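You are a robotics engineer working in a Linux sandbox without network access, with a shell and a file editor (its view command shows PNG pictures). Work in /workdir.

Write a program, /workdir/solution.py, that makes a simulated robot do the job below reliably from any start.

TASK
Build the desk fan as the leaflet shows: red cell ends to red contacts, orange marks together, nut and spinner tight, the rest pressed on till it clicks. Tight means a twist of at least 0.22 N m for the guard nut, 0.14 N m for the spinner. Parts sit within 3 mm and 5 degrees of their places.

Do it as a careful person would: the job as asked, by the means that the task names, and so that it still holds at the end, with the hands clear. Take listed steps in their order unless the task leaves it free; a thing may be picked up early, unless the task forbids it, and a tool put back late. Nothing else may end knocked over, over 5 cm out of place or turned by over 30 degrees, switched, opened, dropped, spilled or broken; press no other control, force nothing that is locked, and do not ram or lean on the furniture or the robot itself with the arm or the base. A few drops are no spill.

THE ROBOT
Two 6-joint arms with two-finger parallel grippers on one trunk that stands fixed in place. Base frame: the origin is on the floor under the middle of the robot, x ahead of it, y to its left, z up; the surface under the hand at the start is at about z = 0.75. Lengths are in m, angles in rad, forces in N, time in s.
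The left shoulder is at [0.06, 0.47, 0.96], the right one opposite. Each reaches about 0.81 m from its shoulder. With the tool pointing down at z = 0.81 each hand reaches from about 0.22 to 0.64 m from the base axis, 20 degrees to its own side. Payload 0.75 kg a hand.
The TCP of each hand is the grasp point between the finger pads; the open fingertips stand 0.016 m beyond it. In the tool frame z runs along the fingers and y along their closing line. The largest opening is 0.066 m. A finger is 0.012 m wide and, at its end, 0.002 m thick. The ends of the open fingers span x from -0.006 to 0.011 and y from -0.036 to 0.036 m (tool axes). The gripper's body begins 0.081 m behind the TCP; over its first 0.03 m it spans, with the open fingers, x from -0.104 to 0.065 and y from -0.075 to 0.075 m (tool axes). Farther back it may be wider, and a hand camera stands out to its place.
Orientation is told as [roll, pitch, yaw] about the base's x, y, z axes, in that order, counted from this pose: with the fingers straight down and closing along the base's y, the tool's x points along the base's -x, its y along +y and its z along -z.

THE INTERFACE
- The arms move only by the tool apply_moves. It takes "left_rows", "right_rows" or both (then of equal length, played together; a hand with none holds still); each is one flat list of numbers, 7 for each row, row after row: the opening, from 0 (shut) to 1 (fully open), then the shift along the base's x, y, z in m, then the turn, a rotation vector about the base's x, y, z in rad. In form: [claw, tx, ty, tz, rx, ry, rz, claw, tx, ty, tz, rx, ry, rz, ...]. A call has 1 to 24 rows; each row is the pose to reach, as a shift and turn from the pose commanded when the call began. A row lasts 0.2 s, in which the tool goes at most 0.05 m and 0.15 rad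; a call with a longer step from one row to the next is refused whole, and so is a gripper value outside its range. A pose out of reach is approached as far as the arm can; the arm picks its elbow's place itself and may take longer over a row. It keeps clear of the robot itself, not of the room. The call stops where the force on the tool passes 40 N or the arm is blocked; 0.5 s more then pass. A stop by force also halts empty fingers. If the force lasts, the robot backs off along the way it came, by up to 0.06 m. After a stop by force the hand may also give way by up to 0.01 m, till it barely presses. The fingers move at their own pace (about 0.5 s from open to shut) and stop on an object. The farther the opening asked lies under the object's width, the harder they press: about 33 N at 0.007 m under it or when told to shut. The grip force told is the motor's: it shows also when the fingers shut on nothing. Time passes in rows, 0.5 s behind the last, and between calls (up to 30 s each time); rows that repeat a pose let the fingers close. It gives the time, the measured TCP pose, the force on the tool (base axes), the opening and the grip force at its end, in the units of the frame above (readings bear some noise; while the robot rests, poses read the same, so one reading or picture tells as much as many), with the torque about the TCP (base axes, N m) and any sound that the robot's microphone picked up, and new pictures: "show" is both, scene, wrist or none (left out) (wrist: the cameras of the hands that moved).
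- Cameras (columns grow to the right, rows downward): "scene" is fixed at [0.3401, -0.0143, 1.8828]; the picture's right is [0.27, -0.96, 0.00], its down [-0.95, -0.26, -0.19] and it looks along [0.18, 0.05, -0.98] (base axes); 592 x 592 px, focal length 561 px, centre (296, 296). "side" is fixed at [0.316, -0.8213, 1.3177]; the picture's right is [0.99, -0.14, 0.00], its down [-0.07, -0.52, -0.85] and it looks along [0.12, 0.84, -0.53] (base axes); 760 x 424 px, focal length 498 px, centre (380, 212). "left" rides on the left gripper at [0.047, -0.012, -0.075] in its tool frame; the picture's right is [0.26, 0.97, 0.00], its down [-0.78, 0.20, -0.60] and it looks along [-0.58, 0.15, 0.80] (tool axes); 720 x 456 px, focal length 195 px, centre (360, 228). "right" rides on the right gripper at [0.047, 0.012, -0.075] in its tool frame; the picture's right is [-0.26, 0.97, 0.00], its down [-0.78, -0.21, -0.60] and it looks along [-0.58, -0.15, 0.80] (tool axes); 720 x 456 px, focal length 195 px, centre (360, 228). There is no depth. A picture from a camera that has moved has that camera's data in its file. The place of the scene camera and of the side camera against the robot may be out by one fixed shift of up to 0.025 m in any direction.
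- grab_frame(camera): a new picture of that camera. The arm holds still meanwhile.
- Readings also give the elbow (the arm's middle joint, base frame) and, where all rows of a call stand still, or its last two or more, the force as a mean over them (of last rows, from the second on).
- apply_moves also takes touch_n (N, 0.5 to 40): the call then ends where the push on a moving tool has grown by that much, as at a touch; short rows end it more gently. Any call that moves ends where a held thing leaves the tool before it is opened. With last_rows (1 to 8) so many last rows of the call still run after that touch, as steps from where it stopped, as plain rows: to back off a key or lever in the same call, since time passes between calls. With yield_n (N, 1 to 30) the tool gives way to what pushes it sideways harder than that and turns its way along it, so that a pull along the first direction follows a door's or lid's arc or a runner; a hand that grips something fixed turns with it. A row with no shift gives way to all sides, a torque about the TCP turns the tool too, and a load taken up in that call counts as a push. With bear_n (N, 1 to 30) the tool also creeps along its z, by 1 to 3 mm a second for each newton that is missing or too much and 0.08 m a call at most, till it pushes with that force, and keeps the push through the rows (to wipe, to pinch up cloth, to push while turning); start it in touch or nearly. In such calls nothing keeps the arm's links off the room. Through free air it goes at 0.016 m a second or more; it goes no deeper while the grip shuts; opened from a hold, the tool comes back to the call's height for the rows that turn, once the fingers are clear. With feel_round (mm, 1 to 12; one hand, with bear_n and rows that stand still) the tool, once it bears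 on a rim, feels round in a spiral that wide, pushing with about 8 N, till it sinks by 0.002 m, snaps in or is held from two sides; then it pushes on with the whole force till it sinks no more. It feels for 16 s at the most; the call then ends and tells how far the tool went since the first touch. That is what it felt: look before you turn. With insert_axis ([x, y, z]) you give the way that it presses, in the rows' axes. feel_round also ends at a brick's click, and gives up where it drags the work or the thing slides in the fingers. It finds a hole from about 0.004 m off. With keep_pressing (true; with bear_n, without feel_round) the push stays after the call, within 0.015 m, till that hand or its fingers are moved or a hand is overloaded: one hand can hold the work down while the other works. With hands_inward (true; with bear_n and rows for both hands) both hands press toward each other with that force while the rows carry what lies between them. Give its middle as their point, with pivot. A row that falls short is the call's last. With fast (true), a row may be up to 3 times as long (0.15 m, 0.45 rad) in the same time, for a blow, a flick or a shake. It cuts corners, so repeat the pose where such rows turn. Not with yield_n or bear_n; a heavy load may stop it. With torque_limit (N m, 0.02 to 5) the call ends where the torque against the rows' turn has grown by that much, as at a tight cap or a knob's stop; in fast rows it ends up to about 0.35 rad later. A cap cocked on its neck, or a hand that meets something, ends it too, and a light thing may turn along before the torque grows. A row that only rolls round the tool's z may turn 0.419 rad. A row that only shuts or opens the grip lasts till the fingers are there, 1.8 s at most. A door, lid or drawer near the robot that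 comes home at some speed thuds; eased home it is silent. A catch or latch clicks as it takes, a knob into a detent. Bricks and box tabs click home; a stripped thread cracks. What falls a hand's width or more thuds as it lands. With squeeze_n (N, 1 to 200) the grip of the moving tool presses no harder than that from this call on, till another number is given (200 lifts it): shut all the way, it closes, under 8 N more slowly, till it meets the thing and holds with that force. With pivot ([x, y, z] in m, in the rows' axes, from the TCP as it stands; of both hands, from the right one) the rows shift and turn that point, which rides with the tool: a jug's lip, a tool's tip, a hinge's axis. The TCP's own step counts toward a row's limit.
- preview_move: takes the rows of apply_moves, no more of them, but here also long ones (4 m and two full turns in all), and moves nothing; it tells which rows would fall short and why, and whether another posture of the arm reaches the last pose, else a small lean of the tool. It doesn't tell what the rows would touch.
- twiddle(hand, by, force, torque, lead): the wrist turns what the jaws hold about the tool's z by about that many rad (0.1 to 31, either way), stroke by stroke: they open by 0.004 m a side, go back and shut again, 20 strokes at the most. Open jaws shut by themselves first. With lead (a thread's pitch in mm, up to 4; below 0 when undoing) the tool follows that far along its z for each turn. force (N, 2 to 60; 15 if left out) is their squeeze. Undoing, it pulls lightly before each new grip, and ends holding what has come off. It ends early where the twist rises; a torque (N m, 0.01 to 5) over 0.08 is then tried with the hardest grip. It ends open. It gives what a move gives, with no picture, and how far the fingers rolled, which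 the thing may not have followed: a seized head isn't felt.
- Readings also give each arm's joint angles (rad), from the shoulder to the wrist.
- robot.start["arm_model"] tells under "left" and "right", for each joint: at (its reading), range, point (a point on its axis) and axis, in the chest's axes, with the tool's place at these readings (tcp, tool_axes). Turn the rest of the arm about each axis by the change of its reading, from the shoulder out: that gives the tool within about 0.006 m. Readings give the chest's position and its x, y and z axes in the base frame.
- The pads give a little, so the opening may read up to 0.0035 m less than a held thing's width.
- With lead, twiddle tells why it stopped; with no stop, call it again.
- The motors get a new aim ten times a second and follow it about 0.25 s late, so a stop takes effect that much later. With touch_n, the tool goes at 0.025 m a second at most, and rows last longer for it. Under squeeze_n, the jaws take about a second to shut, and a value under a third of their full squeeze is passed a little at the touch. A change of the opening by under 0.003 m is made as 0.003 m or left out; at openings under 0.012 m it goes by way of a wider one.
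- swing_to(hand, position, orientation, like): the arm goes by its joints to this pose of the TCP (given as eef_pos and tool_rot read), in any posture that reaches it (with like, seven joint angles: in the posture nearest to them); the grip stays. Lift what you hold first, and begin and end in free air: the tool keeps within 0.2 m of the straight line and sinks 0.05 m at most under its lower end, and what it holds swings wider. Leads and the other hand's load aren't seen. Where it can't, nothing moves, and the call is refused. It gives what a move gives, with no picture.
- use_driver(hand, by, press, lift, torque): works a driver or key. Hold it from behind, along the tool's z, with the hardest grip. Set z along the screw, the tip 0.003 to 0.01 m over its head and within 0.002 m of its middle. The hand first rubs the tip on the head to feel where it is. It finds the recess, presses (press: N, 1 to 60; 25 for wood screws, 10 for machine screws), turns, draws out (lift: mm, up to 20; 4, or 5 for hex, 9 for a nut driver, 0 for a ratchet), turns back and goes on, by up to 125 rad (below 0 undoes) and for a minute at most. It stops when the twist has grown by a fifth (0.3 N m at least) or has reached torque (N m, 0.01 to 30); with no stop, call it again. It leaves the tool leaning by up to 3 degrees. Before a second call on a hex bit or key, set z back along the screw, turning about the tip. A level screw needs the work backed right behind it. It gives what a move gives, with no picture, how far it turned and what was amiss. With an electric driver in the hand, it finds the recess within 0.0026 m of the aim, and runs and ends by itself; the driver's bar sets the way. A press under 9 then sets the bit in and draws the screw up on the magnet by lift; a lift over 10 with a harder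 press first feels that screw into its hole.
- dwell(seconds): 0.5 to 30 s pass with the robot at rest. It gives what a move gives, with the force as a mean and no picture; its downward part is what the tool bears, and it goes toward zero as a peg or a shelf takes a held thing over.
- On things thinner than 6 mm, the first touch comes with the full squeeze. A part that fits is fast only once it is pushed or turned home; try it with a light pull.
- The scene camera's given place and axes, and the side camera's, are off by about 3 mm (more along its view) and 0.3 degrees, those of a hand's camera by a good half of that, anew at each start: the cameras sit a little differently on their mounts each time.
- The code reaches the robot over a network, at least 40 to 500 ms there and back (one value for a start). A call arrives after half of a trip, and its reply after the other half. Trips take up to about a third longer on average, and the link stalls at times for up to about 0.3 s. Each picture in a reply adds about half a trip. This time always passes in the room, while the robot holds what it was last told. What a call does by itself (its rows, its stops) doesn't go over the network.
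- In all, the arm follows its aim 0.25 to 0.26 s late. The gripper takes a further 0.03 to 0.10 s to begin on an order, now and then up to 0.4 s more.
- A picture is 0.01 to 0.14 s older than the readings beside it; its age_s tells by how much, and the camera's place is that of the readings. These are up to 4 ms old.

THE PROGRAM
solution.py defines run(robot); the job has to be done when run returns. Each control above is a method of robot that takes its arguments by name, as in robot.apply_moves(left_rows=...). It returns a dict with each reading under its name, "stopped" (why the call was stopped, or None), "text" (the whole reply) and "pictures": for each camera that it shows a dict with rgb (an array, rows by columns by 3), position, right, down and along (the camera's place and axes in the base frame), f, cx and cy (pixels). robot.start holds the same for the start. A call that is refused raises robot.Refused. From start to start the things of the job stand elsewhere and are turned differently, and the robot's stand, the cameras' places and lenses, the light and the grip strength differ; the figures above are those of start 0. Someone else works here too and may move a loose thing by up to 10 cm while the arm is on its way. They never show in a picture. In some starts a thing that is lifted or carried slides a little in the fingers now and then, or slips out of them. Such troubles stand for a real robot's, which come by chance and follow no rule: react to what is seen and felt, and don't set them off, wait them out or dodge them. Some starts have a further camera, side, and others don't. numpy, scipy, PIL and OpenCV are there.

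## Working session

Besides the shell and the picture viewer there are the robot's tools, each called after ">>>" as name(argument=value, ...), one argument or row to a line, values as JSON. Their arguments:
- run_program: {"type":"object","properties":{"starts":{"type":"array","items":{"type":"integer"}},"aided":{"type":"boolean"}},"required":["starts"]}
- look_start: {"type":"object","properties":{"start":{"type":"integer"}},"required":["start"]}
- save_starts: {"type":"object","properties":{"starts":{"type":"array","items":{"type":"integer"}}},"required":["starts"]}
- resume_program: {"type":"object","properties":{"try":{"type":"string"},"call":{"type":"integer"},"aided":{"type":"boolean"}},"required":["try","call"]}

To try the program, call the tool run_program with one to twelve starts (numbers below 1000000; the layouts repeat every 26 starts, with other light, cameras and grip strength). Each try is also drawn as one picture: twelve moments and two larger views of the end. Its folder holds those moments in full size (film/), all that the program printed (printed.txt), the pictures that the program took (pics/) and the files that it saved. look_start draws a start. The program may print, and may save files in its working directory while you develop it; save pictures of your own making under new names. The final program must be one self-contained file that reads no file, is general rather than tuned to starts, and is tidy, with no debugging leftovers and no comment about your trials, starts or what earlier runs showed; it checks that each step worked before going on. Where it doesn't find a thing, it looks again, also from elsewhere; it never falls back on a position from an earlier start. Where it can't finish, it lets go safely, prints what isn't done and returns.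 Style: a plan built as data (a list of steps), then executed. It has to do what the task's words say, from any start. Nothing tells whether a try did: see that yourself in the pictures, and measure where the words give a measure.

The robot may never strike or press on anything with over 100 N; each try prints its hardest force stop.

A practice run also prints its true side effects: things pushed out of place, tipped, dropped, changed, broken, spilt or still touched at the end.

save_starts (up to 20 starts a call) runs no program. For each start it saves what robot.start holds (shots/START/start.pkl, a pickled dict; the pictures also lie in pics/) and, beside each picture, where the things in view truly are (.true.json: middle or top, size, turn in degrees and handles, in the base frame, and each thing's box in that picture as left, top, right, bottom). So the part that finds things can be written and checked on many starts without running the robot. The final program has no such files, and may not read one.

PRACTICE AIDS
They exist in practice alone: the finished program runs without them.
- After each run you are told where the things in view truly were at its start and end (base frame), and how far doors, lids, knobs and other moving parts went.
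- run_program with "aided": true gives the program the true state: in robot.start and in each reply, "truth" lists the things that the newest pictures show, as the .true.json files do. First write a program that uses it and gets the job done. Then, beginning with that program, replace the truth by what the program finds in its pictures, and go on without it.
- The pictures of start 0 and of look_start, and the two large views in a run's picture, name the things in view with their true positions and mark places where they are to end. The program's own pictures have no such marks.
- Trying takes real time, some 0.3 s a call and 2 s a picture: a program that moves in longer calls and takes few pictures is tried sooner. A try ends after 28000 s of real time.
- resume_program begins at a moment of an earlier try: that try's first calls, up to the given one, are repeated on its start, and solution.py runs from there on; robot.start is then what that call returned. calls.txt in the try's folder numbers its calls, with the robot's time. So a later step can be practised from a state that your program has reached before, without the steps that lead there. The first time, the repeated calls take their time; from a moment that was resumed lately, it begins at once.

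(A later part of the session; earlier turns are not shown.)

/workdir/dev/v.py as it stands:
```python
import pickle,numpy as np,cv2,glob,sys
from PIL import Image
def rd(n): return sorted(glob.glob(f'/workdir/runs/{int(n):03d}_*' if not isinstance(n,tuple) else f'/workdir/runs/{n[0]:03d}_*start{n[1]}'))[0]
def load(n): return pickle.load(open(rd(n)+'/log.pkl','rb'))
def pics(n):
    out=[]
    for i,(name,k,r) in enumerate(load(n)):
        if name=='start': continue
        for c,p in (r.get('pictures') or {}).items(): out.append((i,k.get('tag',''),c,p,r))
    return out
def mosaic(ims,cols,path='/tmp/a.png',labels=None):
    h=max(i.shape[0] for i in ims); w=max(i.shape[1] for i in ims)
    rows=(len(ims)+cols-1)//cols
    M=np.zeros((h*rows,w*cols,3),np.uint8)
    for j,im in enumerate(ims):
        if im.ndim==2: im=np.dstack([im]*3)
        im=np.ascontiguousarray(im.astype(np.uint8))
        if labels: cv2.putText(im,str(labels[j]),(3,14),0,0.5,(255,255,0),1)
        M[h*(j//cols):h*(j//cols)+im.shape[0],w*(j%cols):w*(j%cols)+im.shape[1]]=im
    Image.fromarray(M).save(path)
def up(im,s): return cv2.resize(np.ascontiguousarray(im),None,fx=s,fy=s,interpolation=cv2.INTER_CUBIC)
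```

```bash
cd /workdir && head -c 29000 src/i_skills.py
```

```text
# ---------------------------------------------------------------- the work

@dataclass(frozen=True)
class Step:
    """One step of the leaflet. Lengths are in mm.

    onto, seat: the part that takes it, and its place on that part; entry: how far
    over that place it meets the other part; push: where fingertips can press on it;
    thread: the length and pitch of its thread; twist: the torque (N m) that makes it tight;
    handle: where the fan can be carried by it.
    """
    name: str
    shape: Shape
    action: Callable
    onto: str = None
    seat: tuple = (0, 0, 0)
    entry: float = 0.0
    push: Grip = None
    thread: tuple = (0, 0)
    twist: float = 0.0
    handle: Grip = None


class Builder:
    """Carries out the steps."""

    FORCES = (12, 18, 23)
    STROKE = 2.65

    def __init__(self, robot, plan):
        self.plan = plan
        self.bench = Bench(robot, {step.name: step.shape for step in plan})
        self.parts = self.bench.parts
        self.steps = {self.parts[step.name]: step for step in plan}
        self.base = self.parts[plan[0].name]
        self.site = self.choose_site()

    # ------------------------------------------------------------ taking and putting

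    def opening_at(self, part, tool):
        """The widest opening round the part that leaves the fingers room at this pose."""
        for margin in (14, 11, 8, 6):
            opening = min((part.grip.width + margin) * MM, FULL_OPENING)
            if self.bench.room(gripper_cloud(opening), [tool], self.bench.group(part))[0] > 2.5 * MM:
                break
        return opening

    def check_lying(self, arm, part):
        """Looks whether a loose part is where it should be."""
        view = self.bench.look(arm, part)
        fit = self.bench.refit(view, part, ON_TABLE if part.stands() else PROPPED)
        if (fit or 0) < FIT_ENOUGH or self.bench.group(part) == [part] and self.bench.likeness(view, part) < 0.45:
            self.bench.mislay(part)
            raise Trouble(f"the {part.name} is not where it was")

    def check_load(self, arm, view):
        """Sees how the load sits in the fingers."""
        if (self.bench.refit(view, arm.load, IN_HAND, arm.tool.pose() @ FINGERTIPS) or 0) < 0.2:
            raise Trouble(f"the {arm.load.name} sits badly in the fingers")

    def take(self, part, carry):
        if np.isinf(carry.cost):
            self.bench.mislay(part)
            raise Trouble(f"there is no way to get hold of the {part.name}")
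        arm, grip = carry.arm, part.grip
        cloud = moved(inverse(part.pose()), self.bench.cloud_of(part))
        wide = cloud[length(cloud[:, :2]) > (grip.aside + grip.width / 2 - 6) * MM]
        tool = part.pose() @ carry.hold
        clear = moved(part.pose(), wide)[:, 2].max() - moved(tool, gripper_cloud(0))[:, 2].min()
        arm.opening = FULL_OPENING
        self.bench.travel(arm, raised(tool, clear + 30 * MM))
        self.check_lying(arm, part)
        tool = part.pose() @ carry.hold
        arm.set_opening(self.opening_at(part, tool))
        arm.settle(raised(tool, clear + 3 * MM))
        arm.sink_to(tool[2, 3])
        arm.set_opening(0, squeeze_n=200)
        if not grip.width - 5 < arm.width / MM < grip.width + 4:
            raise Trouble(f"the fingers missed the {part.name}")
        part.strayed = has_fallen(part)
        local = inverse(arm.tool.pose()) @ part.pose()
        part.put(arm.tool, pose((0, -(local @ carry.hold @ FINGERTIPS)[1, 3], 0)) @ local)
        part.loosen(arm.tool.pose() @ FINGERTIPS, spread((0.8, 0.3, 0.8), 3 if grip.aside else 1))
        arm.load, arm.load_width = part, arm.width
        self.bench.lift(arm, 30 * MM)
        self.check_load(arm, self.bench.look(arm, part))

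    def release(self, arm, onto=None):
        """Lets the load go where it is and rises clear of it."""
        part, arm.load = arm.load, None
        arm.relax()
        part.attach(onto)
        arm.set_opening(self.opening_at(part, arm.tool.pose()))
        self.withdraw(arm, part)

    def withdraw(self, arm, part):
        tips = (arm.tool.pose() @ FINGERTIPS)[2, 3]
        self.bench.lift(arm, np.clip(self.bench.cloud_of(part)[:, 2].max() - tips, 0, 40 * MM) + 25 * MM)
        arm.set_opening(FULL_OPENING)

    def put_down(self, arm, goal):
        part = arm.load
        self.bench.travel(arm, raised(goal @ inverse(part.local), 25 * MM))
        self.check_load(arm, self.bench.look(arm, part))
        tool = goal @ inverse(part.local)
        arm.settle(raised(tool, 6 * MM))
        arm.sink_to(tool[2, 3] - 1.5 * MM)
        landed = pose((*(part.middle() - moved(goal, part.shape.middle * UP))[:2], 0)) @ goal
        self.release(arm)
        part.put(None, landed)
        part.loosen(pose(part.middle()), 1.5 * ON_TABLE[0])
        if part.strayed:
            self.bench.need(part)
        else:
            self.check_lying(arm, part)

    def shift(self, part, goals, costs):
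        """Moves a part on the table to the best of these poses."""
        carry = Planner(self.bench, part).direct(goals, costs)
        self.take(part, carry)
        self.put_down(carry.arm, carry.goal)

    # ------------------------------------------------------------ the building site

    def height_of(self, step):
        return step.seat[2] * MM + (self.height_of(self.steps[self.parts[step.onto]]) if step.onto else 0)

    def keep_off(self, step):
        """How far from the fan's axis a part has to lie, to be out of the way and yet to be got at in its turn."""
        high = self.height_of(step) + step.shape.top > 60 * MM
        return (0.14 + step.shape.radius) if high else (0.1 + step.shape.extent)

    def stations(self, part):
        return Planner(self.bench, part).stations(self.site, 0 if part is self.base else self.keep_off(self.steps[part]))

    def in_the_way(self, site):
        return [step for step in self.plan[1:] for part in [self.parts[step.name]]
                if part.known and not part.parent and length(part.middle()[:2] - site) < self.keep_off(step)]

    def choose_site(self):
        """A place between the arms that both reach at the fan's full height, with little in the way."""
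        middle = np.mean([arm.stand.place()[:2] for arm in self.bench.arms], axis=0)
        sites = middle + [(x, y) for x in (0.245, 0.26, 0.275) for y in (-0.045, -0.03, -0.015)]
        reach = np.max([length(sites - arm.stand.place()[:2]) for arm in self.bench.arms], axis=0)
        costs = (40 * reach + [len(self.in_the_way(site)) for site in sites]
                 + 10 * ramp(on_map(depth_in(1 - self.bench.foreign), sites), 0.085, 0.06))
        return sites[costs.argmin()]

    def clear_site(self, but=None):
        for step in self.in_the_way(self.site):
            if step is not but:
                part = self.parts[step.name]
                self.bench.need(part)
                self.shift(part, *self.stations(part))

    def keep_site(self, step, leeway):
        """Clears away what has come in the way of the work, and fetches the fan back if it has wandered."""
        self.clear_site(but=step)
        if length(self.base.place()[:2] - self.site) > leeway and not self.in_the_way(self.site):
            self.shift(self.base, pose((*self.site, TABLE)) @ spins(10), 0.0)

    def make_room(self, part):
        """Moves away whatever lies nearest to the part."""
        nearest = min((other for other in self.bench.known(but=[part]) if not other.parent),
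                      key=lambda other: length(other.middle()[:2] - part.middle()[:2]) - other.shape.radius)
        self.shift(nearest, *self.stations(nearest))

    def set_up(self, step):
        """Clears the site and sets the base there, turned to suit the parts that have to match its direction."""
        self.site = self.choose_site()
        for _ in range(2):
            if self.in_the_way(self.site):
                self.clear_site()
                self.bench.need(self.base)
        goals, costs = pose((*self.site, TABLE)) @ spins(10), 0.0
        for other in self.plan:
            if other.shape in (CELL, LID) and self.parts[other.name].known:
                planner = Planner(self.bench, self.parts[other.name])
                seat = pose(np.multiply(other.seat, MM)) @ unturned(planner.part)
                costs += np.min([(planner.taking(arm) + arm.strain(goals[:, None] @ seat @ planner.holds)).min(1, initial=12)
                                 for arm in self.bench.arms], axis=0)
        self.shift(self.base, goals, costs)

    # ------------------------------------------------------------ fitting a part

    def seats(self, step):
        """The poses in which the step's part is in its place."""
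        seat = self.parts[step.onto].pose() @ pose(np.multiply(step.seat, MM))
        if step.shape is CELL:
            seat = seat @ about_y(np.pi / 2)
        return seat @ spins(360 if step.shape is LID else 10)

    def misfit(self, step):
        """How far the part is from its place: sideways and upward (mm), and turned (degrees)."""
        frame = self.parts[step.name].pose()
        error = inverse(self.seats(step)[0]) @ frame
        shift = frame[:3, 3] - self.seats(step)[0, :3, 3]
        turn = length(difference(pose(), error)[3:]) if step.shape is LID else angle_between(error[:3, 2], UP)
        return length(shift[:2]) / MM, shift[2] / MM, turn / DEG

    def seated(self, step, height=0.0):
        """The part's pose in its support when it is this high (mm) over its place, turned about its axis as it is now."""
        seat = self.seats(step)[0]
        spin = about_z(heading((inverse(seat) @ self.parts[step.name].pose())[:3, 0]))
        return inverse(self.parts[step.onto].pose()) @ raised(seat, height * MM) @ spin

    def look_at_fan(self, arm):
        view = self.bench.look(arm, self.base, arm.load)
        if arm.load:
            self.check_load(arm, view)
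        fit = self.bench.refit(view, self.base, ON_TABLE, least=70)
        if fit is not None and fit < FIT_ENOUGH:
            raise Trouble("the fan is not where it was")
        return view

    def inspect(self, arm, step, doubts=SEATED):
        """Looks whether the part lies on its place, and tells how high over it. If not, it counts as loose."""
        part = self.parts[step.name]
        expected = self.seated(step, np.clip(self.misfit(step)[1], 0, step.thread[0] + 3))
        part.known = False
        try:
            view = self.bench.look(arm, self.base)
        finally:
            part.known = True
        self.base.loosen(self.base.pose(), ON_TABLE[0])
        part.loosen(pose(part.middle()), SEATED[0])
        self.bench.belief.absorb(self.bench.outlines(view, self.bench.group(self.base)))
        fit = self.bench.refit(view, part, doubts, expected=expected)
        aside, height, turn = self.misfit(step)
        if doubts is ON_THREAD:
            return height
        if (fit or 0) < (0.15 if step.twist else 0.38):
            part.lose()
            raise Trouble(f"the {part.name} is not on its place")
        if aside > 3 or turn > (4 if step.shape is LID else 10) or height > step.thread[0] + 7:
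            part.attach(None)
            raise Trouble(f"the {part.name} lies askew")
        return height

    def fetch(self, step):
        """Gets the part into a hand in a grip that suits its place."""
        part = self.parts[step.name]
        for attempt in range(5):
            carry = Planner(self.bench, part).toward(self.seats(step), self.base.place()[:2], self.keep_off(step))
            if np.isinf(carry.cost) and not attempt and part.cloud()[:, 2].min() < TABLE + 4 * MM:
                self.make_room(part)
                continue
            seat = inverse(self.parts[step.onto].pose()) @ carry.goal
            self.take(part, carry)
            if carry.last:
                return carry.arm, seat
            self.put_down(carry.arm, carry.goal)
        raise Trouble(f"no good grip on the {part.name} came about")

    def lay_on(self, step):
        """Brings the part onto its place, as far as it goes without force. The hand keeps hold of it."""
        part, support = self.parts[step.name], self.parts[step.onto]
        arm, seat = self.fetch(step)

        def tool(height):
            return raised(support.pose() @ seat @ inverse(part.local), height)

        top = self.bench.cloud_of(self.base)[:, 2].max()
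        hover = top - moved(support.pose() @ seat, part.shape.cloud)[:, 2].min() + 22 * MM
        if part.shape.radius > 25 * MM:
            self.bench.travel(arm, pose(0.06 * (tool(0)[:3, 0] - tool(0)[:3, 2]) * [1, 1, 0]) @ tool(hover), above=True)
            self.look_at_fan(arm)
        for _ in range(3):
            self.bench.travel(arm, tool(hover))
            self.look_at_fan(arm)
            held = part.local
            arm.settle(tool((step.entry + 3) * MM), within=0.9 * MM)
            arm.sounds.clear()
            arm.sink_to(tool(step.thread[0] * MM)[2, 3])
            if self.has_entered(arm, step):
                return arm
            self.bench.lift(arm, 15 * MM)
            if (abs(difference(held, part.local)) > spread(3, 5)).any():
                break
        raise Trouble(f"the {part.name} does not go on")

    def has_entered(self, arm, step):
        """Looks whether the part in the hand has found its way onto its place."""
        self.check_load(arm, self.bench.look(arm, self.base, arm.load))
        _, height, turn = self.misfit(step)
        return arm.clicked() or height < max(step.entry - 3, step.thread[0] + 2.5) and turn < 6

    def press_home(self, arm, part):
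        """Presses harder and harder till the part clicks, and then once more."""
        goal = raised(arm.tool.pose(), -2 * MM)
        for force in self.FORCES:
            arm.press(goal, force)
            goal[2, 3] = arm.tool.place()[2] - 2 * MM
            if arm.clicked():
                arm.press(goal, min(force + 3, 20))
            if arm.clicked() or arm.push() > 30:
                break

    def reach_for(self, part, grip, tilts, depth=0.0):
        """Brings the open hand that suits best over a part on the fan."""
        arm, hold = Planner(self.bench, part).reaching(grip.holds(tilts, depth), grip.width)
        arm.opening = FULL_OPENING
        self.bench.travel(arm, raised(part.pose() @ hold, 25 * MM))
        return arm, hold

    def tamp(self, step):
        """Presses the part home with the fingertips."""
        part = self.parts[step.name]
        tilts, depth = (range(66, 115, 8), -8.5) if step.shape is CELL else (TILTS[:4], 0)
        arm, hold = self.reach_for(part, step.push, tilts, depth)
        self.inspect(arm, step)
        tool = part.pose() @ hold
        arm.set_opening(step.push.width * MM)
        arm.settle(raised(tool, 4 * MM))
        arm.sounds.clear()
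        arm.sink_to(tool[2, 3])
        self.press_home(arm, part)
        arm.relax()
        self.withdraw(arm, part)
        return arm

    def make_fast(self, step):
        """From now on the part counts as sitting exactly in its place."""
        part = self.parts[step.name]
        part.put(self.parts[step.onto], self.seated(step))
        part.loosen(part.pose(), spread(0.3, 0.4))
        if step.handle:
            self.base.grip = Grip(step.handle.width, step.handle.low + self.height_of(step) / MM)

    def click_on(self, step):
        part = self.parts[step.name]
        if not part.parent:
            arm = self.lay_on(step)
            if arm.points_down():
                self.press_home(arm, part)
                if not arm.clicked() and not self.has_entered(arm, step):
                    raise Trouble(f"the {part.name} has turned in the fingers")
            self.release(arm, self.parts[step.onto])
            if self.inspect(arm, step) < 2.5 and arm.clicked():
                return self.make_fast(step)
        arm = self.tamp(step)
        if self.inspect(arm, step) > (2.5 if arm.clicked() else 1.2):
            raise Trouble(f"the {part.name} does not click home")
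        return self.make_fast(step)

    def slip_on(self, step):
        """Puts on a part that a nut is going to hold."""
        part = self.parts[step.name]
        if part.parent:
            arm, _ = self.reach_for(part, part.grip, TILTS[:4])
        else:
            arm = self.lay_on(step)
            if step.push and arm.points_down():
                arm.press(raised(arm.tool.pose(), -2 * MM), self.FORCES[1])
            self.release(arm, self.parts[step.onto])
        if self.inspect(arm, step) > 2.5:
            part.attach(None)
            raise Trouble(f"the {part.name} sits too high")
        self.make_fast(step)

    # ------------------------------------------------------------ screwing

    def grip_on_axis(self, arm, step, squeeze):
        """Takes hold of a nut with the wrist rolled back and its axis on the thread's."""
        part, grip = self.parts[step.name], step.shape.grip

        def tool():
            place = self.parts[step.onto].pose() @ along_z(part.local[2, 3] + 5 * MM + FINGERTIPS[2, 3])
            return from_polar(arm, *polar(arm, place)[:3], roll=-self.STROKE)

        arm.set_opening((grip.width + 14) * MM)
        arm.swing_joints(arm.angles_for(raised(tool(), 12 * MM)))
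        part.loosen(part.pose(), spread((0, 0, 0.5), 0))
        self.look_at_fan(arm)
        arm.settle(tool())
        arm.set_opening(0, squeeze_n=squeeze)
        if abs(arm.width / MM - grip.width) > 5:
            part.lose()
            raise Trouble(f"the fingers missed the {part.name}")

    def tighten(self, arm, twist):
        """Turns on in small steps, pressing the fan onto the table, till the torque is well over `twist`."""
        arm.set_opening(0, squeeze_n=200)
        arm.bear(9)
        slack = 0
        while arm.command[5] < self.STROKE and slack < 4:
            arm.send([arm.command + [0, 0, 0, 0, 0, 6 * DEG]] * 2)
            torque = arm.reply[arm.hand + "_ft_torque"][2]
            if torque > 1.4 * twist + 0.17:
                return True
            slack = slack + 1 if torque < 0.13 else 0
        return False

    def screw_on(self, step):
        part, (thread, pitch) = self.parts[step.name], step.thread
        if not part.parent:
            arm = self.lay_on(step)
            arm.press(raised(arm.tool.pose(), -2 * MM), 2)
            self.release(arm, self.parts[step.onto])
            self.inspect(arm, step)
        arm, _ = self.reach_for(part, part.grip, [0])
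        home = self.base.place()
        for _ in range(int(thread / pitch * np.pi / self.STROKE) + 5):
            self.grip_on_axis(arm, step, 15)
            arm.bear(2)
            homeward = np.clip(home - self.base.place(), -3 * MM, 3 * MM) * [1, 1, 0]
            end = np.r_[joint_angles(pose(homeward) @ chain(arm.command)[-1])[:5], self.STROKE]
            free = arm.send(np.linspace(arm.command, end, 15)[1:], torque_limit=0.12)
            turns = (arm.joints.angles[5] + self.STROKE) / (2 * np.pi)
            part.local = along_z(max(part.local[2, 3] - turns * pitch * MM, step.seat[2] * MM))
            if not free and self.tighten(arm, step.twist):
                break
        else:
            raise Trouble(f"the {part.name} does not get tight")
        arm.bear(0)
        arm.set_opening(self.opening_at(part, arm.tool.pose()))
        self.withdraw(arm, part)
        if self.inspect(arm, step, ON_THREAD) > 2.8:
            raise Trouble(f"the {part.name} is jammed")
        self.make_fast(step)

    # ------------------------------------------------------------ the whole job

    def set_aside(self, arm):
        """Sets the load down on a free spot, allowing for its hanging lower than is known."""
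        part = arm.load
        stations, costs = self.stations(part)
        tools = stations @ inverse(part.local)
        tool = tools[np.argmin(arm.strain(tools) + costs)]
        self.bench.lift(arm, 40 * MM)
        self.bench.travel(arm, raised(tool, 50 * MM))
        self.bench.lift(arm, -45 * MM)
        arm.sink_to(tool[2, 3])
        self.release(arm)

    def let_go(self, arm):
        """Sets down whatever the hand holds, and draws it clear."""
        part = arm.load
        if part:
            arm.load = None
            arm.send([arm.command] * 3)
            arm.load, arm.load_width = part if arm.width > 0.5 * MM else None, arm.width
        step = self.steps.get(arm.load)
        if step and step.onto and np.less(self.misfit(step), (8, step.entry, 10)).all():
            return self.release(arm, self.parts[step.onto])
        if arm.load:
            self.set_aside(arm)
        if part:
            self.bench.mislay(part)
        elif arm.tool.place()[2] < 1.0:
            arm.relax()
            arm.set_opening(arm.width + 10 * MM)
            self.bench.lift(arm, 50 * MM)

    def locate(self, step):
        """Finds the step's part. One that is nowhere else may have dropped into its place, and is looked for there."""
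        part = self.parts[step.name]
        strayed = part.strayed
        self.bench.need(self.base)
        found = self.bench.find(part)
        if strayed and step.onto and (not found or np.less(self.misfit(step), (4, step.entry, 10)).all()):
            part.put(self.parts[step.onto], self.seated(step, step.thread[0]))
            part.known, part.strayed = True, False
        if not part.known:
            raise Trouble(f"the {part.name} is not to be seen")

    def carry_out(self, step):
        """Tries a step till it has worked, each time from what is seen then."""
        self.bench.mishaps.clear()
        for attempt in range(8):
            try:
                if attempt:
                    for arm in self.bench.arms:
                        self.let_go(arm)
                        self.bench.park(arm)
                self.locate(step)
                if step.onto and not self.parts[step.name].parent and attempt < 5:
                    self.keep_site(step, (30 if attempt > 2 else 60) * MM)
                step.action(self, step)
                return True
            except (Trouble, self.bench.robot.Refused) as trouble:
                print(f"{step.name}: {trouble}")
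                self.bench.mishaps += [arm.tool.pose() for arm in self.bench.arms]
        return False

    def finish(self):
        for arm in self.bench.arms:
            for action in (self.let_go, self.bench.park):
                try:
                    action(arm)
                except (Trouble, self.bench.robot.Refused) as trouble:
                    print(f"{arm.hand} arm: {trouble}")


def unturned(part):
    """The part's attitude as it would be if it pointed along x."""
    frame = pose(turn=part.pose()[:3, :3])
    return about_z(-heading(frame[:3, 2 if part.shape is CELL else 0])) @ frame


PLAN = [
    Step("base", BASE, Builder.set_up),
    Step("first cell", CELL, Builder.click_on, "base", (0, -38, 14), entry=16, push=Grip(7, -3.5, 3.5)),
    Step("second cell", CELL, Builder.click_on, "base", (0, 38, 14), entry=16, push=Grip(7, -3.5, 3.5)),
    Step("lid", LID, Builder.click_on, "base", (0, 0, 20), entry=7, push=Grip(34, 26), handle=LID.grip),
    Step("speed wheel", WHEEL, Builder.click_on, "lid", (46, 0, 11), entry=11, push=Grip(0, 18)),
    Step("column", COLUMN, Builder.click_on, "lid", (0, 0, -15), entry=42, push=Grip(0, 86), handle=COLUMN.grip),
    Step("motor pod", POD, Builder.click_on, "column", (0, 0, 74), entry=13, push=Grip(38, 44), handle=Grip(8, 91)),
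    Step("deep guard", GUARD, Builder.slip_on, "motor pod", (0, 0, 44), entry=21),
    Step("guard nut", NUT, Builder.screw_on, "motor pod", (0, 0, 47), entry=17, thread=(8, 1.25), twist=0.22),
    Step("propeller", PROPELLER, Builder.slip_on, "motor pod", (0, 0, 66), entry=35, push=Grip(22, 23)),
    Step("spinner", SPINNER, Builder.screw_on, "motor pod", (0, 0, 91), entry=10, thread=(7, 1.1), twist=0.14,
         handle=SPINNER.grip),
    Step("domed guard", DOME, Builder.click_on, "deep guard", (0, 0, 38.5), entry=7, push=Grip(33, 42),
         handle=DOME.grip),
    Step("hub cap", CAP, Builder.click_on, "domed guard", (0, 0, 35), entry=8, push=Grip(0, 18)),
]


def run(robot):
    builder = Builder(robot, PLAN)
    steps = list(PLAN)
    try:
        builder.bench.survey()
        while steps and builder.carry_out(steps[0]):
            steps.pop(0)
    finally:
        builder.finish()
        print("Not done: " + ", ".join(step.name for step in steps) if steps else "The fan is built.")
```

```bash
cd /workdir && tail -c +29001 src/i_skills.py; cat dev/z0.py dev/z1.py; cat dev/S
```

```text
# ======== dev harness
import pickle, time, os, glob, json, sys, traceback
np.set_printoptions(precision=1, suppress=True, linewidth=200)
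TRUE_NAMES={'desk fan base':'base','base lid':'lid','speed wheel':'wheel','column':'column','motor pod':'pod','deep guard':'deep','guard nut':'nut','propeller':'propeller','spinner':'spinner','domed guard':'dome','hub cap':'cap','battery cell':'cell'}
class Spy:
    def __init__(s, robot): s.robot=robot; s.start=robot.start; s.truth=robot.start.get('truth'); s.n=0; s.f=open('log.txt','w'); s.time=robot.start.get('time_s'); s.last=robot.start; s.np=0
    def __getattr__(s, name):
        if name.startswith('__'): raise AttributeError(name)
        f=getattr(s.robot,name)
        if name=='Refused': return f
        def g(**k):
            flush(); t=time.time()
            try: r=f(**k)
            except s.robot.Refused as e: tell('REFUSED',name,e); raise
            s.n+=1
            if r.get('truth'): s.truth=r['truth']
            if 'time_s' in r: s.time=r['time_s']
            hs=[h for h in('left','right') if h+'_rows' in k or k.get('hand')==h]
            a={x:(v if 'rows' not in x or x=='last_rows' else (len(v)//7,(np.array(v[-7:])*[66,1e3,1e3,1e3,57.3,57.3,57.3]).round(1).tolist())) for x,v in k.items() if x not in('like','orientation','position','hand')}
            std=('pictures','truth','text','time_s','chest','eef_pos','tool_rot','_force','torque','gripper_width','joint angles','elbow','joints allow','taken','mean force')
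            line=f"{s.n} t={s.time} {name.replace('apply_moves','')} "+' '.join(f'{x[:1] if x.endswith("t_rows") else x}={v}' for x,v in a.items()).replace(', ',',')+' ->' 
            if name!='preview_move':
                for h in hs: line+=f" p={(np.array(r[h+'_eef_pos'])*1e3).round(1).tolist()} F={r[h+'_force']} Mz={r[h+'_ft_torque'][2]} w={r[h+'_gripper_width']*1e3:.1f} g={r[h+'_finger_force']}"
            else: line+=r['text']
            line+=' '+str({x:(v.replace('the force on the tool changed by as much as was asked','TOUCH').replace('(the readings are from after the stop); the commanded pose is now the measured one','c=m') if isinstance(v,str) else v) for x,v in r.items() if v is not None and not any(q in x for q in std+('stopped in','stops so far'))} or '')+f" [{time.time()-t:.1f}s]"
            s.say(line); s.last=r
            if 'left the tool' in (r.get('stopped') or '') and STRICT: raise Trouble('slip')
            return r
        return g
    def say(s,*a): print(*a,file=s.f,flush=True)
SPY=None; STRICT=False
def say(*a): SPY.say('  #',*a)
def tell(*a): SPY.say('  @',SPY.n,*a)
def mmdeg(d): return np.asarray(d)*np.r_[[1e3]*3,[57.3]*3]
def overlay(bench,view,s=2):
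    im=cv2.resize(np.clip(view.image,0,255).astype(np.uint8),None,fx=s,fy=s,interpolation=cv2.INTER_CUBIC); txt=[]
    for o in bench.outlines(view,bench.known()):
        if len(o.points)<3: continue
        u=o.project()[0]; u=u[view.shows(u)]; ag,n=agreement([o])
        if n>=12: txt.append(f'{short(o.part.name)}:{ag*100:.0f}')
        for q in (u+.5)*s-.5: cv2.circle(im,tuple(np.round(q*8).astype(int)),5,(255,0,255),-1,cv2.LINE_AA,3)
    return (im[::-1,::-1] if view.camera.parent else im),txt
def short(n): return {'first cell':'cell1','second cell':'cell2','deep guard':'deep','domed guard':'dome','propeller':'prop'}.get(n,n.split()[-1])
class Pk(pickle.Pickler):
    def persistent_id(s,o):
        if isinstance(o,Spy): return 'robot'
        if o is PLAN: return 'PLAN'
        if isinstance(o,(type,Shape)):
            for k,v in globals().items():
                if v is o and (isinstance(o,Shape) or o.__module__==Spy.__module__): return k
class Un(pickle.Unpickler):
    def persistent_load(s,k): return SPY if k=='robot' else globals()[k]
PENDING=[]
def flush():
    while PENDING:
        bench,view,n=PENDING.pop(); im,txt=overlay(bench,view); cv2.imwrite(f'v{n:04d}.jpg',im[...,::-1],[1,85]); say('look',n,' '.join(txt))
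def wrap(cls,name,after=None,before=None):
    f=getattr(cls,name)
    def g(*a,**k):
        c=before(*a,**k) if before else None
        r=f(*a,**k)
        if after: after(r,c,*a,**k)
        return r
    setattr(cls,name,g)
def dump(bench):
    with open(f'b{SPY.n+1:04d}.pkl','wb') as f: Pk(f).dump(bench)
_vi=View.__init__
def vi(s,p,c):
    _vi(s,p,c)
    if BUILDER: PENDING.append((BUILDER[0].bench,s,SPY.n))
View.__init__=vi; BUILDER=[]
wrap(Bench,'look',lambda r,c,s,arm,*u,**k: say('  tool moved',mmdeg(difference(c,arm.tool.pose()))),lambda s,arm,*u,**k:(dump(s),arm.tool.pose())[1])
wrap(Bench,'overview',lambda r,c,s,*a,**k: (c!=s.missing() or c) and tell('overview missing',[short(p.name) for p in c][:4],'->',[short(p.name) for p in s.missing()]),lambda s,*a,**k:(dump(s),s.missing())[1])
def vs(p):
    t=true_pose(p) if SPY.truth else None
    return '' if t is None else (p.place()-t[:3,3])*1e3
def rel(p,q):
    a,b=vs(p),vs(q)
    return '' if isinstance(a,str) or isinstance(b,str) else a-b
def ttilt(p): return [(a.get('tilt',0),a['yaw']) for a in SPY.truth or [] if TRUE_NAMES.get(a['name'],'?') in p.name and length(p.middle()-a['centre'])<.03]
def after_refit(r,c,s,view,part,*a,**k):
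    d=mmdeg(difference(c,part.pose())); (tell if (r or 0)<.3 or abs(d).max()>4 else say)('refit',short(part.name),r and round(float(r),2),agreement(s.outlines(view,s.group(part)))[1],d,'vs truth',vs(part))
wrap(Bench,'refit',after_refit,lambda s,view,part,*a,**k:part.pose())
wrap(Bench,'adopt',lambda r,c,s,view,part,guess:(tell if part.strayed or view.camera.parent else say)('adopt',short(part.name),round(guess.score,2),part.place()*1e3,'tilt %.0f'%(part.tilt()/DEG),vs(part),ttilt(part)))
def pol(arm,T): v=polar(arm,T); return f"{v[1]*100:.0f}/{v[3]/DEG:.0f}/{v[4]/DEG:.0f}/{v[5]/DEG:.0f}".replace('-0','0')
wrap(Builder,'take',None,lambda s,p,c,*a,**k:tell('take',short(p.name),c.arm.hand[0],'' if c.last else 'RELAY','%.1f'%c.cost,pol(c.arm,p.pose()@c.hold),'>',pol(c.arm,c.goal@c.hold)))
def after_inspect(r,c,s,arm,step,*a):
    p=s.parts[step.name]; tell('inspect',short(p.name),np.array(s.misfit(step)),'err',rel(p,s.parts[step.onto]),arm.sounds)
wrap(Builder,'inspect',after_inspect)
wrap(Builder,'tamp',None,lambda s,step:tell('tamp'))
wrap(Builder,'tighten',lambda r,c,s,arm,*a:tell('tighten',r,arm.reply[arm.hand+'_ft_torque'][2]))
wrap(Builder,'lay_on',lambda r,c,s,step:tell('laid',np.array(s.misfit(step))))
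wrap(Builder,'look_at_fan',lambda r,c,s,arm:arm.load and SPY.truth and tell('hover err',rel(arm.load,s.base),ttilt(arm.load)))
wrap(Arm,'settle',lambda r,c,s,goal,**k:say('settled',mmdeg(difference(goal,s.tool.pose()))))
REC=[]
wrap(Arm,'moved_by',lambda r,c,s,reply,command:REC.append((SPY.n,s.hand,c,command.copy(),s.joints.angles.copy(),s.trim.copy(),s.load and s.load.name,reply[s.hand+'_force'])),lambda *a:[f.name for f in traceback.extract_stack() if f.name not in('g','<lambda>')][-4:])
_st=Arm.settle
def st(s,goal,**k): REC.append((SPY.n,s.hand,'goal',s.angles_for(goal))); _st(s,goal,**k)
Arm.settle=st
wrap(Builder,'carry_out',None,lambda s,step:checkpoint(s,step.name))
_ti=Trouble.__init__
def ti(s,*a): _ti(s,*a); tell('TROUBLE',*a)
Trouble.__init__=ti
_bi=Builder.__init__
def bi(s,robot,plan):
    state,tag=restore()
    if state is None: _bi(s,robot,plan)
    else:
        vars(s).update(vars(state)); k=[p.name for p in PLAN].index(tag); co=Builder.carry_out; Bench.survey=lambda s:None; done=PLAN[:k]
        Builder.carry_out=lambda s,step: (done.remove(step) or True) if step in done else co(s,step)
    BUILDER.append(s)
Builder.__init__=bi
STOP_AT=None
def true_poses(tl):
    out=[]
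    for a in tl:
        n=TRUE_NAMES.get(a['name'])
        if not n or 'centre' not in a: continue
        T=pose((*a['centre'][:2],a['foot_top_z'][0]),UP*a.get('yaw',0)*DEG)
        if n=='cell': T[2,3]=a['centre'][2]; T=T@about_y(np.pi/2)
        if n in('base','lid'): T=T@pose((0,1.5*MM,0))
        out.append((n,T))
    return out
def true_pose(p):
    c=[T for n,T in true_poses(SPY.truth) if n in p.name]
    return min(c,key=lambda T:length(T[:3,3]-p.place())) if c else None
def checkpoint(state,tag):
    if 'time_s' not in SPY.last: SPY.dwell(seconds=0.5)
    key='%.2f_%s_%s'%(SPY.time,SPY.last['left_eef_pos'][0],SPY.last['right_eef_pos'][0])
    with open(f'ck_{key}.pkl','wb') as f: Pk(f).dump((state,tag,SPY.n))
    tell('==',tag,'t=%.0f'%SPY.time)
    if tag==STOP_AT: raise SystemError('stop')
def restore():
    r=SPY.start
    if not r.get('time_s'): return None,None
    c=[f for f in glob.glob('/workdir/runs/*/ck_*.pkl') if abs(float(f.split('ck_')[1].split('_')[0])-r['time_s'])<20]
    def d(f):
        t,a,b=map(float,f.split('ck_')[1][:-4].split('_')); return abs(t-r['time_s'])*1e-3+abs(a-r['left_eef_pos'][0])+abs(b-r['right_eef_pos'][0]),-os.path.getmtime(f)
    f=min(c,key=d); state,tag,SPY.n=Un(open(f,'rb')).load(); print('restored',f,tag,d(f)[0]); return state,tag
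_run=run
def run(robot):
    global SPY
    SPY=Spy(robot); t=time.time(),time.process_time()
    try: _run(SPY)
    except Exception: print(traceback.format_exc()[-700:])
    pickle.dump(REC,open('rec.pkl','wb')); flush(); print('calls',SPY.n,'sim',SPY.time,'wall %.0f cpu %.0f'%(time.time()-t[0],time.process_time()-t[1]))
# ---- drop test: drop each small part on the table and stand it up again
def stand_up(B,step):
    arm,seat=B.fetch(step); B.put_down(arm,B.base.pose()@seat)
def _run(robot):
    B=Builder(robot,PLAN); b=B.bench; b.survey(); rng=np.random.default_rng(int(abs(robot.start['left_eef_pos'][0])*1e4+abs(robot.start['left_force'][0])*10))
    B.keep_site=lambda *a:None; B.keep_off=lambda s:0.0
    names=['speed wheel','column','motor pod','guard nut','spinner','hub cap']; rng.shuffle(names)
    for name in names:
        if SPY.n>520: break
        p=B.parts[name]
        try:
            b.need(p); goals,costs=Planner(b,p).stations(np.array([.42,np.sign(p.place()[1])*.2]),0); c=Planner(b,p).direct(goals,costs); B.take(p,c); a=c.arm
            v=polar(a,c.goal@c.hold); v[2]+=rng.uniform(.05,.1); v[3]=rng.uniform(-10,20)*DEG; v[4]=rng.choice([-1,1])*(50 if p.shape.top<30 else 25)*DEG; v[5]=np.sign(v[4])*70*DEG
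            b.travel(a,from_polar(a,*v)); a.load=None; a.set_opening(FULL_OPENING); p.lose(); b.park(a); SPY.grab_frame(camera='scene')
            tr=lambda:[(t['centre'],t.get('tilt',0),t['yaw']) for t in SPY.truth if TRUE_NAMES.get(t['name'],'?') in name]
            tell('DROPPED',name,tr())
            goal=c.goal
            st=Step(name,p.shape,stand_up,'base',tuple(moved(inverse(B.base.pose()),goal[:3,3])/MM),entry=-99); B.steps[p]=st
            ok=B.carry_out(st); tell('RESULT',name,ok,tr())
        except (Trouble,robot.Refused) as e: tell('SETUP FAILED',e)
        B.finish()
def checkpoint(s,tag): pass
_print=print
def print(*a): 
    if len(a)>1 or 'Error' in str(a): _print(*a) if 'file' not in a else None
def _say(s,*a): _print(*a,file=s.f,flush=True)
Spy.say=_say
#!/bin/bash
# S run[_startN] [pattern] : summary lines
case $1 in *_*) g=$1;; *) g="$1*";; esac
for d in $(ls -d /workdir/runs/$g); do echo; echo -n "## ${d##*/}: "; grep '  @ ' $d/log.txt | grep -E "${2:-.}" | grep -v 'refit base None' | sed 's/  @ //; s/  */ /g; s/\[ /[/g; s/ \]/]/g; s/\.0)/)/g' | cut -c1-${W:-160} | tr '\n' '|' | sed 's/|\([0-9]* ==\)/\n\1/g'; done
```

```bash
cd /workdir && dev/S 042 'DROPPED|RESULT|TROUBLE|REFUSED|SETUP'
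```

```text
## 042_start1: 44 DROPPED speed wheel [([0.338, 0.235, 0.761], 90, -8)]|94 RESULT speed wheel True [([0.31, 0.158, 0.759], 0, 17)]|116 DROPPED spinner [([0.428, 0.074, 0.764], 85, 67)]|142 TROUBLE the left arm was stopped on its way|197 RESULT spinner True [([0.334, -0.042, 0.758], 0, -81)]|219 DROPPED motor pod [([0.307, -0.283, 0.777], 90, -140)]|268 RESULT motor pod True [([0.333, -0.317, 0.8], 0, -39)]|290 DROPPED guard nut [([0.33, -0.157, 0.758], 0, 148)]|316 RESULT guard nut True [([0.309, -0.141, 0.758], 0, 148)]|337 DROPPED column [([0.396, -0.098, 0.764], 90, -141)]|388 RESULT column True [([0.408, -0.117, 0.793], 0, -26)]|410 DROPPED hub cap [([0.412, 0.281, 0.759], 180, 166)]|461 RESULT hub cap True [([0.437, 0.356, 0.759], 0, -101)]|
## 042_start13: 41 DROPPED spinner [([0.535, -0.399, 0.758], 0, -105)]|66 RESULT spinner True [([0.531, -0.42, 0.758], 0, -105)]|88 DROPPED guard nut [([0.354, -0.311, 0.77], 90, 4)]|137 RESULT guard nut True [([0.357, -0.369, 0.758], 180, -23)]|159 DROPPED hub cap [([0.296, 0.171, 0.759], 180, 32)]|183 RESULT hub cap True [([0.331, 0.257, 0.759], 180, 50)]|205 DROPPED column [([0.327, -0.194, 0.764], 90, -126)]|230 TROUBLE the column is not where it was|259 TROUBLE the column is not where it was|288 TROUBLE the column is not where it was|317 TROUBLE the column is not where it was|347 TROUBLE the column is not where it was|377 TROUBLE the column is not where it was|407 TROUBLE the column is not where it was|437 TROUBLE the column is not where it was|437 RESULT column False [([0.327, -0.194, 0.764], 90, -126)]|459 DROPPED speed wheel [([0.317, 0.35, 0.761], 90, 177)]|509 RESULT speed wheel True [([0.353, 0.359, 0.759], 0, -26)]|525 TROUBLE the motor pod slipped in the right hand|525 SETUP FAILED the motor pod slipped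 in the right hand|
## 042_start2: 42 DROPPED column [([0.461, -0.296, 0.764], 90, 18)]|67 TROUBLE the column is not where it was|97 TROUBLE the column is not where it was|127 TROUBLE the column is not where it was|157 TROUBLE the column is not where it was|187 TROUBLE the column is not where it was|217 TROUBLE the column is not where it was|247 TROUBLE the column is not where it was|277 TROUBLE the column is not where it was|277 RESULT column False [([0.461, -0.296, 0.764], 90, 18)]|299 DROPPED hub cap [([0.402, 0.298, 0.759], 0, 80)]|325 RESULT hub cap True [([0.395, 0.288, 0.759], 0, 80)]|347 DROPPED speed wheel [([0.405, 0.327, 0.761], 90, -162)]|400 RESULT speed wheel True [([0.42, 0.387, 0.759], 0, -31)]|422 DROPPED guard nut [([0.389, -0.466, 0.758], 180, 8)]|448 RESULT guard nut True [([0.34, -0.362, 0.758], 180, 29)]|470 DROPPED motor pod [([0.269, -0.19, 0.777], 90, 46)]|518 RESULT motor pod True [([0.314, -0.239, 0.8], 0, 48)]|
## 042_start21: 41 DROPPED motor pod [([0.3, -0.275, 0.777], 90, -154)]|90 RESULT motor pod True [([0.332, -0.345, 0.8], 0, -79)]|112 DROPPED speed wheel [([0.319, 0.244, 0.759], 0, -174)]|241 TROUBLE no good grip on the speed wheel came about|293 RESULT speed wheel True [([0.36, 0.253, 0.759], 0, 64)]|315 DROPPED column [([0.376, -0.167, 0.764], 90, -152)]|366 RESULT column True [([0.382, -0.171, 0.793], 0, 147)]|387 DROPPED spinner [([0.535, -0.434, 0.758], 0, -173)]|412 RESULT spinner True [([0.481, -0.446, 0.758], 0, -171)]|434 DROPPED guard nut [([0.496, -0.193, 0.758], 180, 122)]|460 RESULT guard nut True [([0.508, -0.295, 0.759], 178, 114)]|482 DROPPED hub cap [([0.503, 0.354, 0.759], 0, -59)]|532 RESULT hub cap True [([0.503, 0.354, 0.759], 0, -59)]|
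## 042_start5: 44 DROPPED motor pod [([0.505, 0.089, 0.776], 90, -120)]|85 TROUBLE the motor pod is not where it was|131 TROUBLE the motor pod is not where it was|177 TROUBLE the motor pod is not where it was|223 TROUBLE the motor pod is not where it was|270 TROUBLE the motor pod is not where it was|317 TROUBLE the motor pod is not where it was|422 RESULT motor pod True [([0.335, 0.15, 0.8], 0, -80)]|444 DROPPED column [([0.455, -0.411, 0.764], 90, -2)]|469 TROUBLE the column is not where it was|524 RESULT column True [([0.454, -0.394, 0.793], 0, -51)]|
## 042_start7: 43 DROPPED motor pod [([0.272, -0.051, 0.777], 90, 63)]|93 RESULT motor pod True [([0.358, -0.093, 0.8], 0, -133)]|114 DROPPED guard nut [([0.415, -0.473, 0.758], 0, 66)]|140 RESULT guard nut True [([0.407, -0.443, 0.758], 0, 66)]|162 DROPPED speed wheel [([0.405, 0.253, 0.761], 90, 1)]|260 RESULT speed wheel True [([0.43, 0.282, 0.759], 0, -95)]|285 DROPPED spinner [([0.385, -0.164, 0.764], 85, 164)]|360 RESULT spinner True [([0.306, -0.269, 0.758], 0, -40)]|381 DROPPED hub cap [([0.353, 0.43, 0.759], 0, -107)]|407 RESULT hub cap True [([0.356, 0.458, 0.759], 0, -97)]|429 DROPPED column [([0.426, -0.291, 0.764], 90, 29)]|482 RESULT column True [([0.457, -0.243, 0.793], 0, -152)]|
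```

```bash
cd /workdir && dev/R 042_start2 42 68 | cut -c1-200 | grep -E '#|@' ; echo; dev/R 042_start5 44 86 | cut -c1-200 | grep -E '#|@'; cat dev/zz.py; cat dev/M
```

```text
 @ 42 DROPPED column [([0.461,-0.296,0.764],90,18.0)]
 @ 43 overview missing ['column'] -> ['column']
 # look 43 base:82 cell1:64 cell2:61 lid:92 wheel:79 pod:71 deep:86 nut:82 prop:92 spinner:78 dome:90 cap:94
 @ 44 overview missing ['column'] -> ['column']
 # look 44 base:82 cell1:64 cell2:61 lid:92 wheel:79 pod:71 deep:86 nut:81 prop:92 spinner:78 dome:91 cap:94
 # tool moved [-0.3 0.4 -0.4 -0.1 0. -0.1]
 # look 46 base:82 cell1:78 cell2:67 lid:80 wheel:79 pod:75 deep:78 nut:64 prop:92 spinner:81 dome:78 cap:85
 # tool moved [-0.2 0.4 0.2 -0.1 -0. -0. ]
 # look 48 base:91 cell2:83 wheel:76 deep:82 dome:80 cap:80
 # tool moved [-0.2 0.3 0.3 0.1 -0. -0. ]
 # look 50 dome:73
 # tool moved [-0.2 0.3 -0.2 -0.1 -0. 0. ]
 # look 52 pod:69 nut:76 prop:88 spinner:71 dome:73
 # tool moved [0.1 0. -0.1 0.1 0.1 -0. ]
 # look 56 base:79 cell1:73 cell2:76 lid:84 pod:58 deep:78 nut:87 prop:66 spinner:80 dome:73 cap:87
 # tool moved [-0. -0.3 -0.1 -0.1 -0. -0. ]
 # look 58 base:87 cell1:66 lid:92 pod:69 deep:87 nut:79 dome:95
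 # tool moved [-0.2 -0. -0. -0. -0. -0. ]
 # look 60 lid:88 deep:82
 # tool moved [-0.2 -0.1 -0. -0.1 -0. -0. ]
 @ 62 take column r 0.0 44/0/0/-2 > 44/0/0/2
 # look 62 cell2:81 lid:84 wheel:92 deep:76 spinner:76 cap:80
 # tool moved [-0.3 0. 0.2 -0. 0. -0.1]
 @ 67 refit column 0.0 116 [-0. -0. 0. -0. -0. -0.] vs truth [4. -4.2 1. ]
 @ 67 TROUBLE the column is not where it was
 # look 67 base:95 cell1:80 pod:62 prop:92 dome:71

 @ 44 DROPPED motor pod [([0.505,0.089,0.776],90,-120.0)]
 @ 45 adopt pod 0.63 [468.2 116. 777. ] tilt 90 [-36.8 27. 32. ] [(90,-120.0)]
 @ 45 overview missing ['pod'] -> []
 # look 45 base:81 cell1:68 cell2:65 lid:94 wheel:82 column:58 pod:40 deep:61 nut:81 prop:90 spinner:80 dome:92 cap:92
 # tool moved [-0.1 -0.8 -0.5 0. -0. 0. ]
 # look 48 base:78 cell1:61 lid:74 deep:37
 @ 51 adopt pod 0.63 [468.3 115.6 777. ] tilt 90 [-36.7 26.6 32. ] [(90,-120.0)]
 @ 51 overview missing ['pod'] -> []
 # look 51 base:81 cell1:68 cell2:65 lid:94 wheel:82 column:58 pod:40 deep:61 nut:81 prop:90 spinner:79 dome:92 cap:91
 # tool moved [0. -0.5 -0.2 -0.1 0.2 -0.1]
 # look 54 base:80 cell1:61 lid:76 deep:35
 # tool moved [0.1 -0.3 -0.4 -0.2 0.2 0.1]
 # look 56 base:79 cell1:78 lid:84 wheel:86 column:50 deep:43 nut:79 prop:60 dome:74
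 # tool moved [-0.1 -0.3 0. -0. 0.1 0. ]
 @ 58 adopt pod 0.7 [467.6 115.5 777. ] tilt 90 [-37.4 26.5 32. ] [(90,-120.0)]
 # look 58 base:88 lid:86 pod:48 deep:37 nut:79 dome:83
 # tool moved [-0.2 -0.6 0. 0. 0.1 0. ]
 # look 60 base:84 cell1:60 lid:79 deep:36
 # tool moved [0.2 -0.5 0.4 -0.2 0.1 -0.4]
 # look 62 lid:81 deep:44
 # tool moved [-0.6 -0.3 -0.3 0.1 -0. 0.3]
 # look 64 cell1:66 cell2:83 lid:81 wheel:87 deep:27 cap:89
 # tool moved [0.5 0.7 0.3 0.3 0.3 -0. ]
 # look 68 base:77 cell1:75 lid:82 wheel:80 column:70 deep:72 nut:70 prop:88 dome:85 cap:80
 # tool moved [0.3 1.1 0.2 0.1 0. -0.1]
 @ 70 adopt pod 0.65 [466. 113.8 777. ] tilt 90 [-39. 24.8 32. ] [(90,-120.0)]
 # look 70 base:90 pod:43 deep:73 prop:90 dome:80 cap:68
 # tool moved [-0.2 -0.3 -0.2 -0.1 0.1 0. ]
 # look 74 base:83 cell1:61 lid:78 deep:39
 # tool moved [0.2 -0. 0. 0.1 -0. 0.1]
 # look 79 deep:46 prop:94 dome:83
 # tool moved [0.4 0.2 0.5 -0.1 0.1 -0.1]
 @ 81 take pod l 0.0 43/0/0/1 > 43/0/0/2
 # look 81 cell1:73 wheel:77 column:65 nut:60 prop:85 spinner:69 dome:82
 # tool moved [-0.2 -0.1 0.1 -0.1 0.2 0.1]
 @ 85 refit pod -0.0 175 [-0. 0. 0. -0. 0. -0.] vs truth [-163.3 59.7 5.1]
 @ 85 TROUBLE the motor pod is not where it was
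 # look 85 base:78 lid:81 deep:43 prop:35 dome:64
# helpers to look at saved benches
import sys,glob,json; sys.path[:0]=['/workdir','/workdir/dev']
import solution; from solution import *
from v import mosaic
from PIL import Image
def load(run,n):
    d='/workdir/runs/'+run; b=Un(open(f'{d}/b{n:04d}.pkl','rb')).load(); return b
def looks(run): return sorted(int(f[-8:-4]) for f in glob.glob(f'/workdir/runs/{run}/b????.pkl'))
def picture(run,n):
    fs=sorted((f for f in glob.glob(f'/workdir/runs/{run}/pics/*.png') if '/000_' not in f),key=lambda f:int(f.split('/')[-1].split('_')[0])); L=looks(run)
    f=fs[len(fs)-len(L)+L.index(n)]; p=json.load(open(f[:-3]+'json')); p['rgb']=np.array(Image.open(f).convert('RGB')); return f.split('_')[-1][:-4],p
class Quiet:
    truth=None; n=0
    def say(s,*a): pass
solution.SPY=Quiet(); solution.dump=lambda b:None
class Replay:
    Refused=KeyError
    def __init__(s,cam,p): s.r={'pictures':{cam:p}}
    def grab_frame(s,camera): return s.r
def scene(run,n):
    "bench before look n, wired to that picture; returns bench, arm"
    b=load(run,n); cam,p=picture(run,n); b.robot=Replay(cam,p)
    for a in b.arms: a.robot=b.robot
    return b,{'left':b.arms[0],'right':b.arms[1]}.get(cam)
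def calls(run,pattern):
    return [int(m[1]) for l in open(f'/workdir/runs/{run}/log.txt') for m in [re.match(r'\s*@ (\d+) (.*)',l)] if m and re.search(pattern,m[2])]
def crop(view,b,part,half=32,s=7,parts=None):
    c=np.round(view.project(part.middle())).astype(int); im=np.pad(view.image,((99,99),(99,99),(0,0)))[c[1]-half+99:c[1]+half+99,c[0]-half+99:c[0]+half+99]
    im=cv2.resize(np.clip(im,0,255).astype(np.uint8),None,fx=s,fy=s,interpolation=cv2.INTER_CUBIC)
    for o in b.outlines(view,[part] if parts is None else parts):
        if len(o.points)<3: continue
        u=o.project()[0]
        for q in (u[view.shows(u)]-c+half+.5)*s-.5: cv2.circle(im,tuple(np.round(q*8).astype(int)),10,(255,0,255),-1,cv2.LINE_AA,3)
    return im
#!/usr/bin/env python
# M run n1 n2 ... : mosaic of look overlays (centre crop; 'f' prefix = full)
import sys,glob,cv2; sys.path.insert(0,'/workdir/dev'); from v import mosaic
d=sorted(glob.glob('/workdir/runs/'+sys.argv[1].replace('-','')+('' if '_' in sys.argv[1] else '*')))[-1]; ims=[]
ns=sys.argv[2:] or [f[-8:-4] for f in sorted(glob.glob(d+'/v*.jpg'))][-6:]
for n in ns:
    im=cv2.imread(f"{d}/v{int(n.lstrip('f')):04d}.jpg")[...,::-1]
    ims.append(im[270:830,370:1070] if n[0]!='f' and im.shape[1]==1440 else cv2.resize(im,None,fx=700/im.shape[1],fy=700/im.shape[1],interpolation=cv2.INTER_AREA) if len(ns)>1 else im)
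mosaic(ims,2 if len(ims) in(2,4) else min(3,len(ims)),labels=ns)
```

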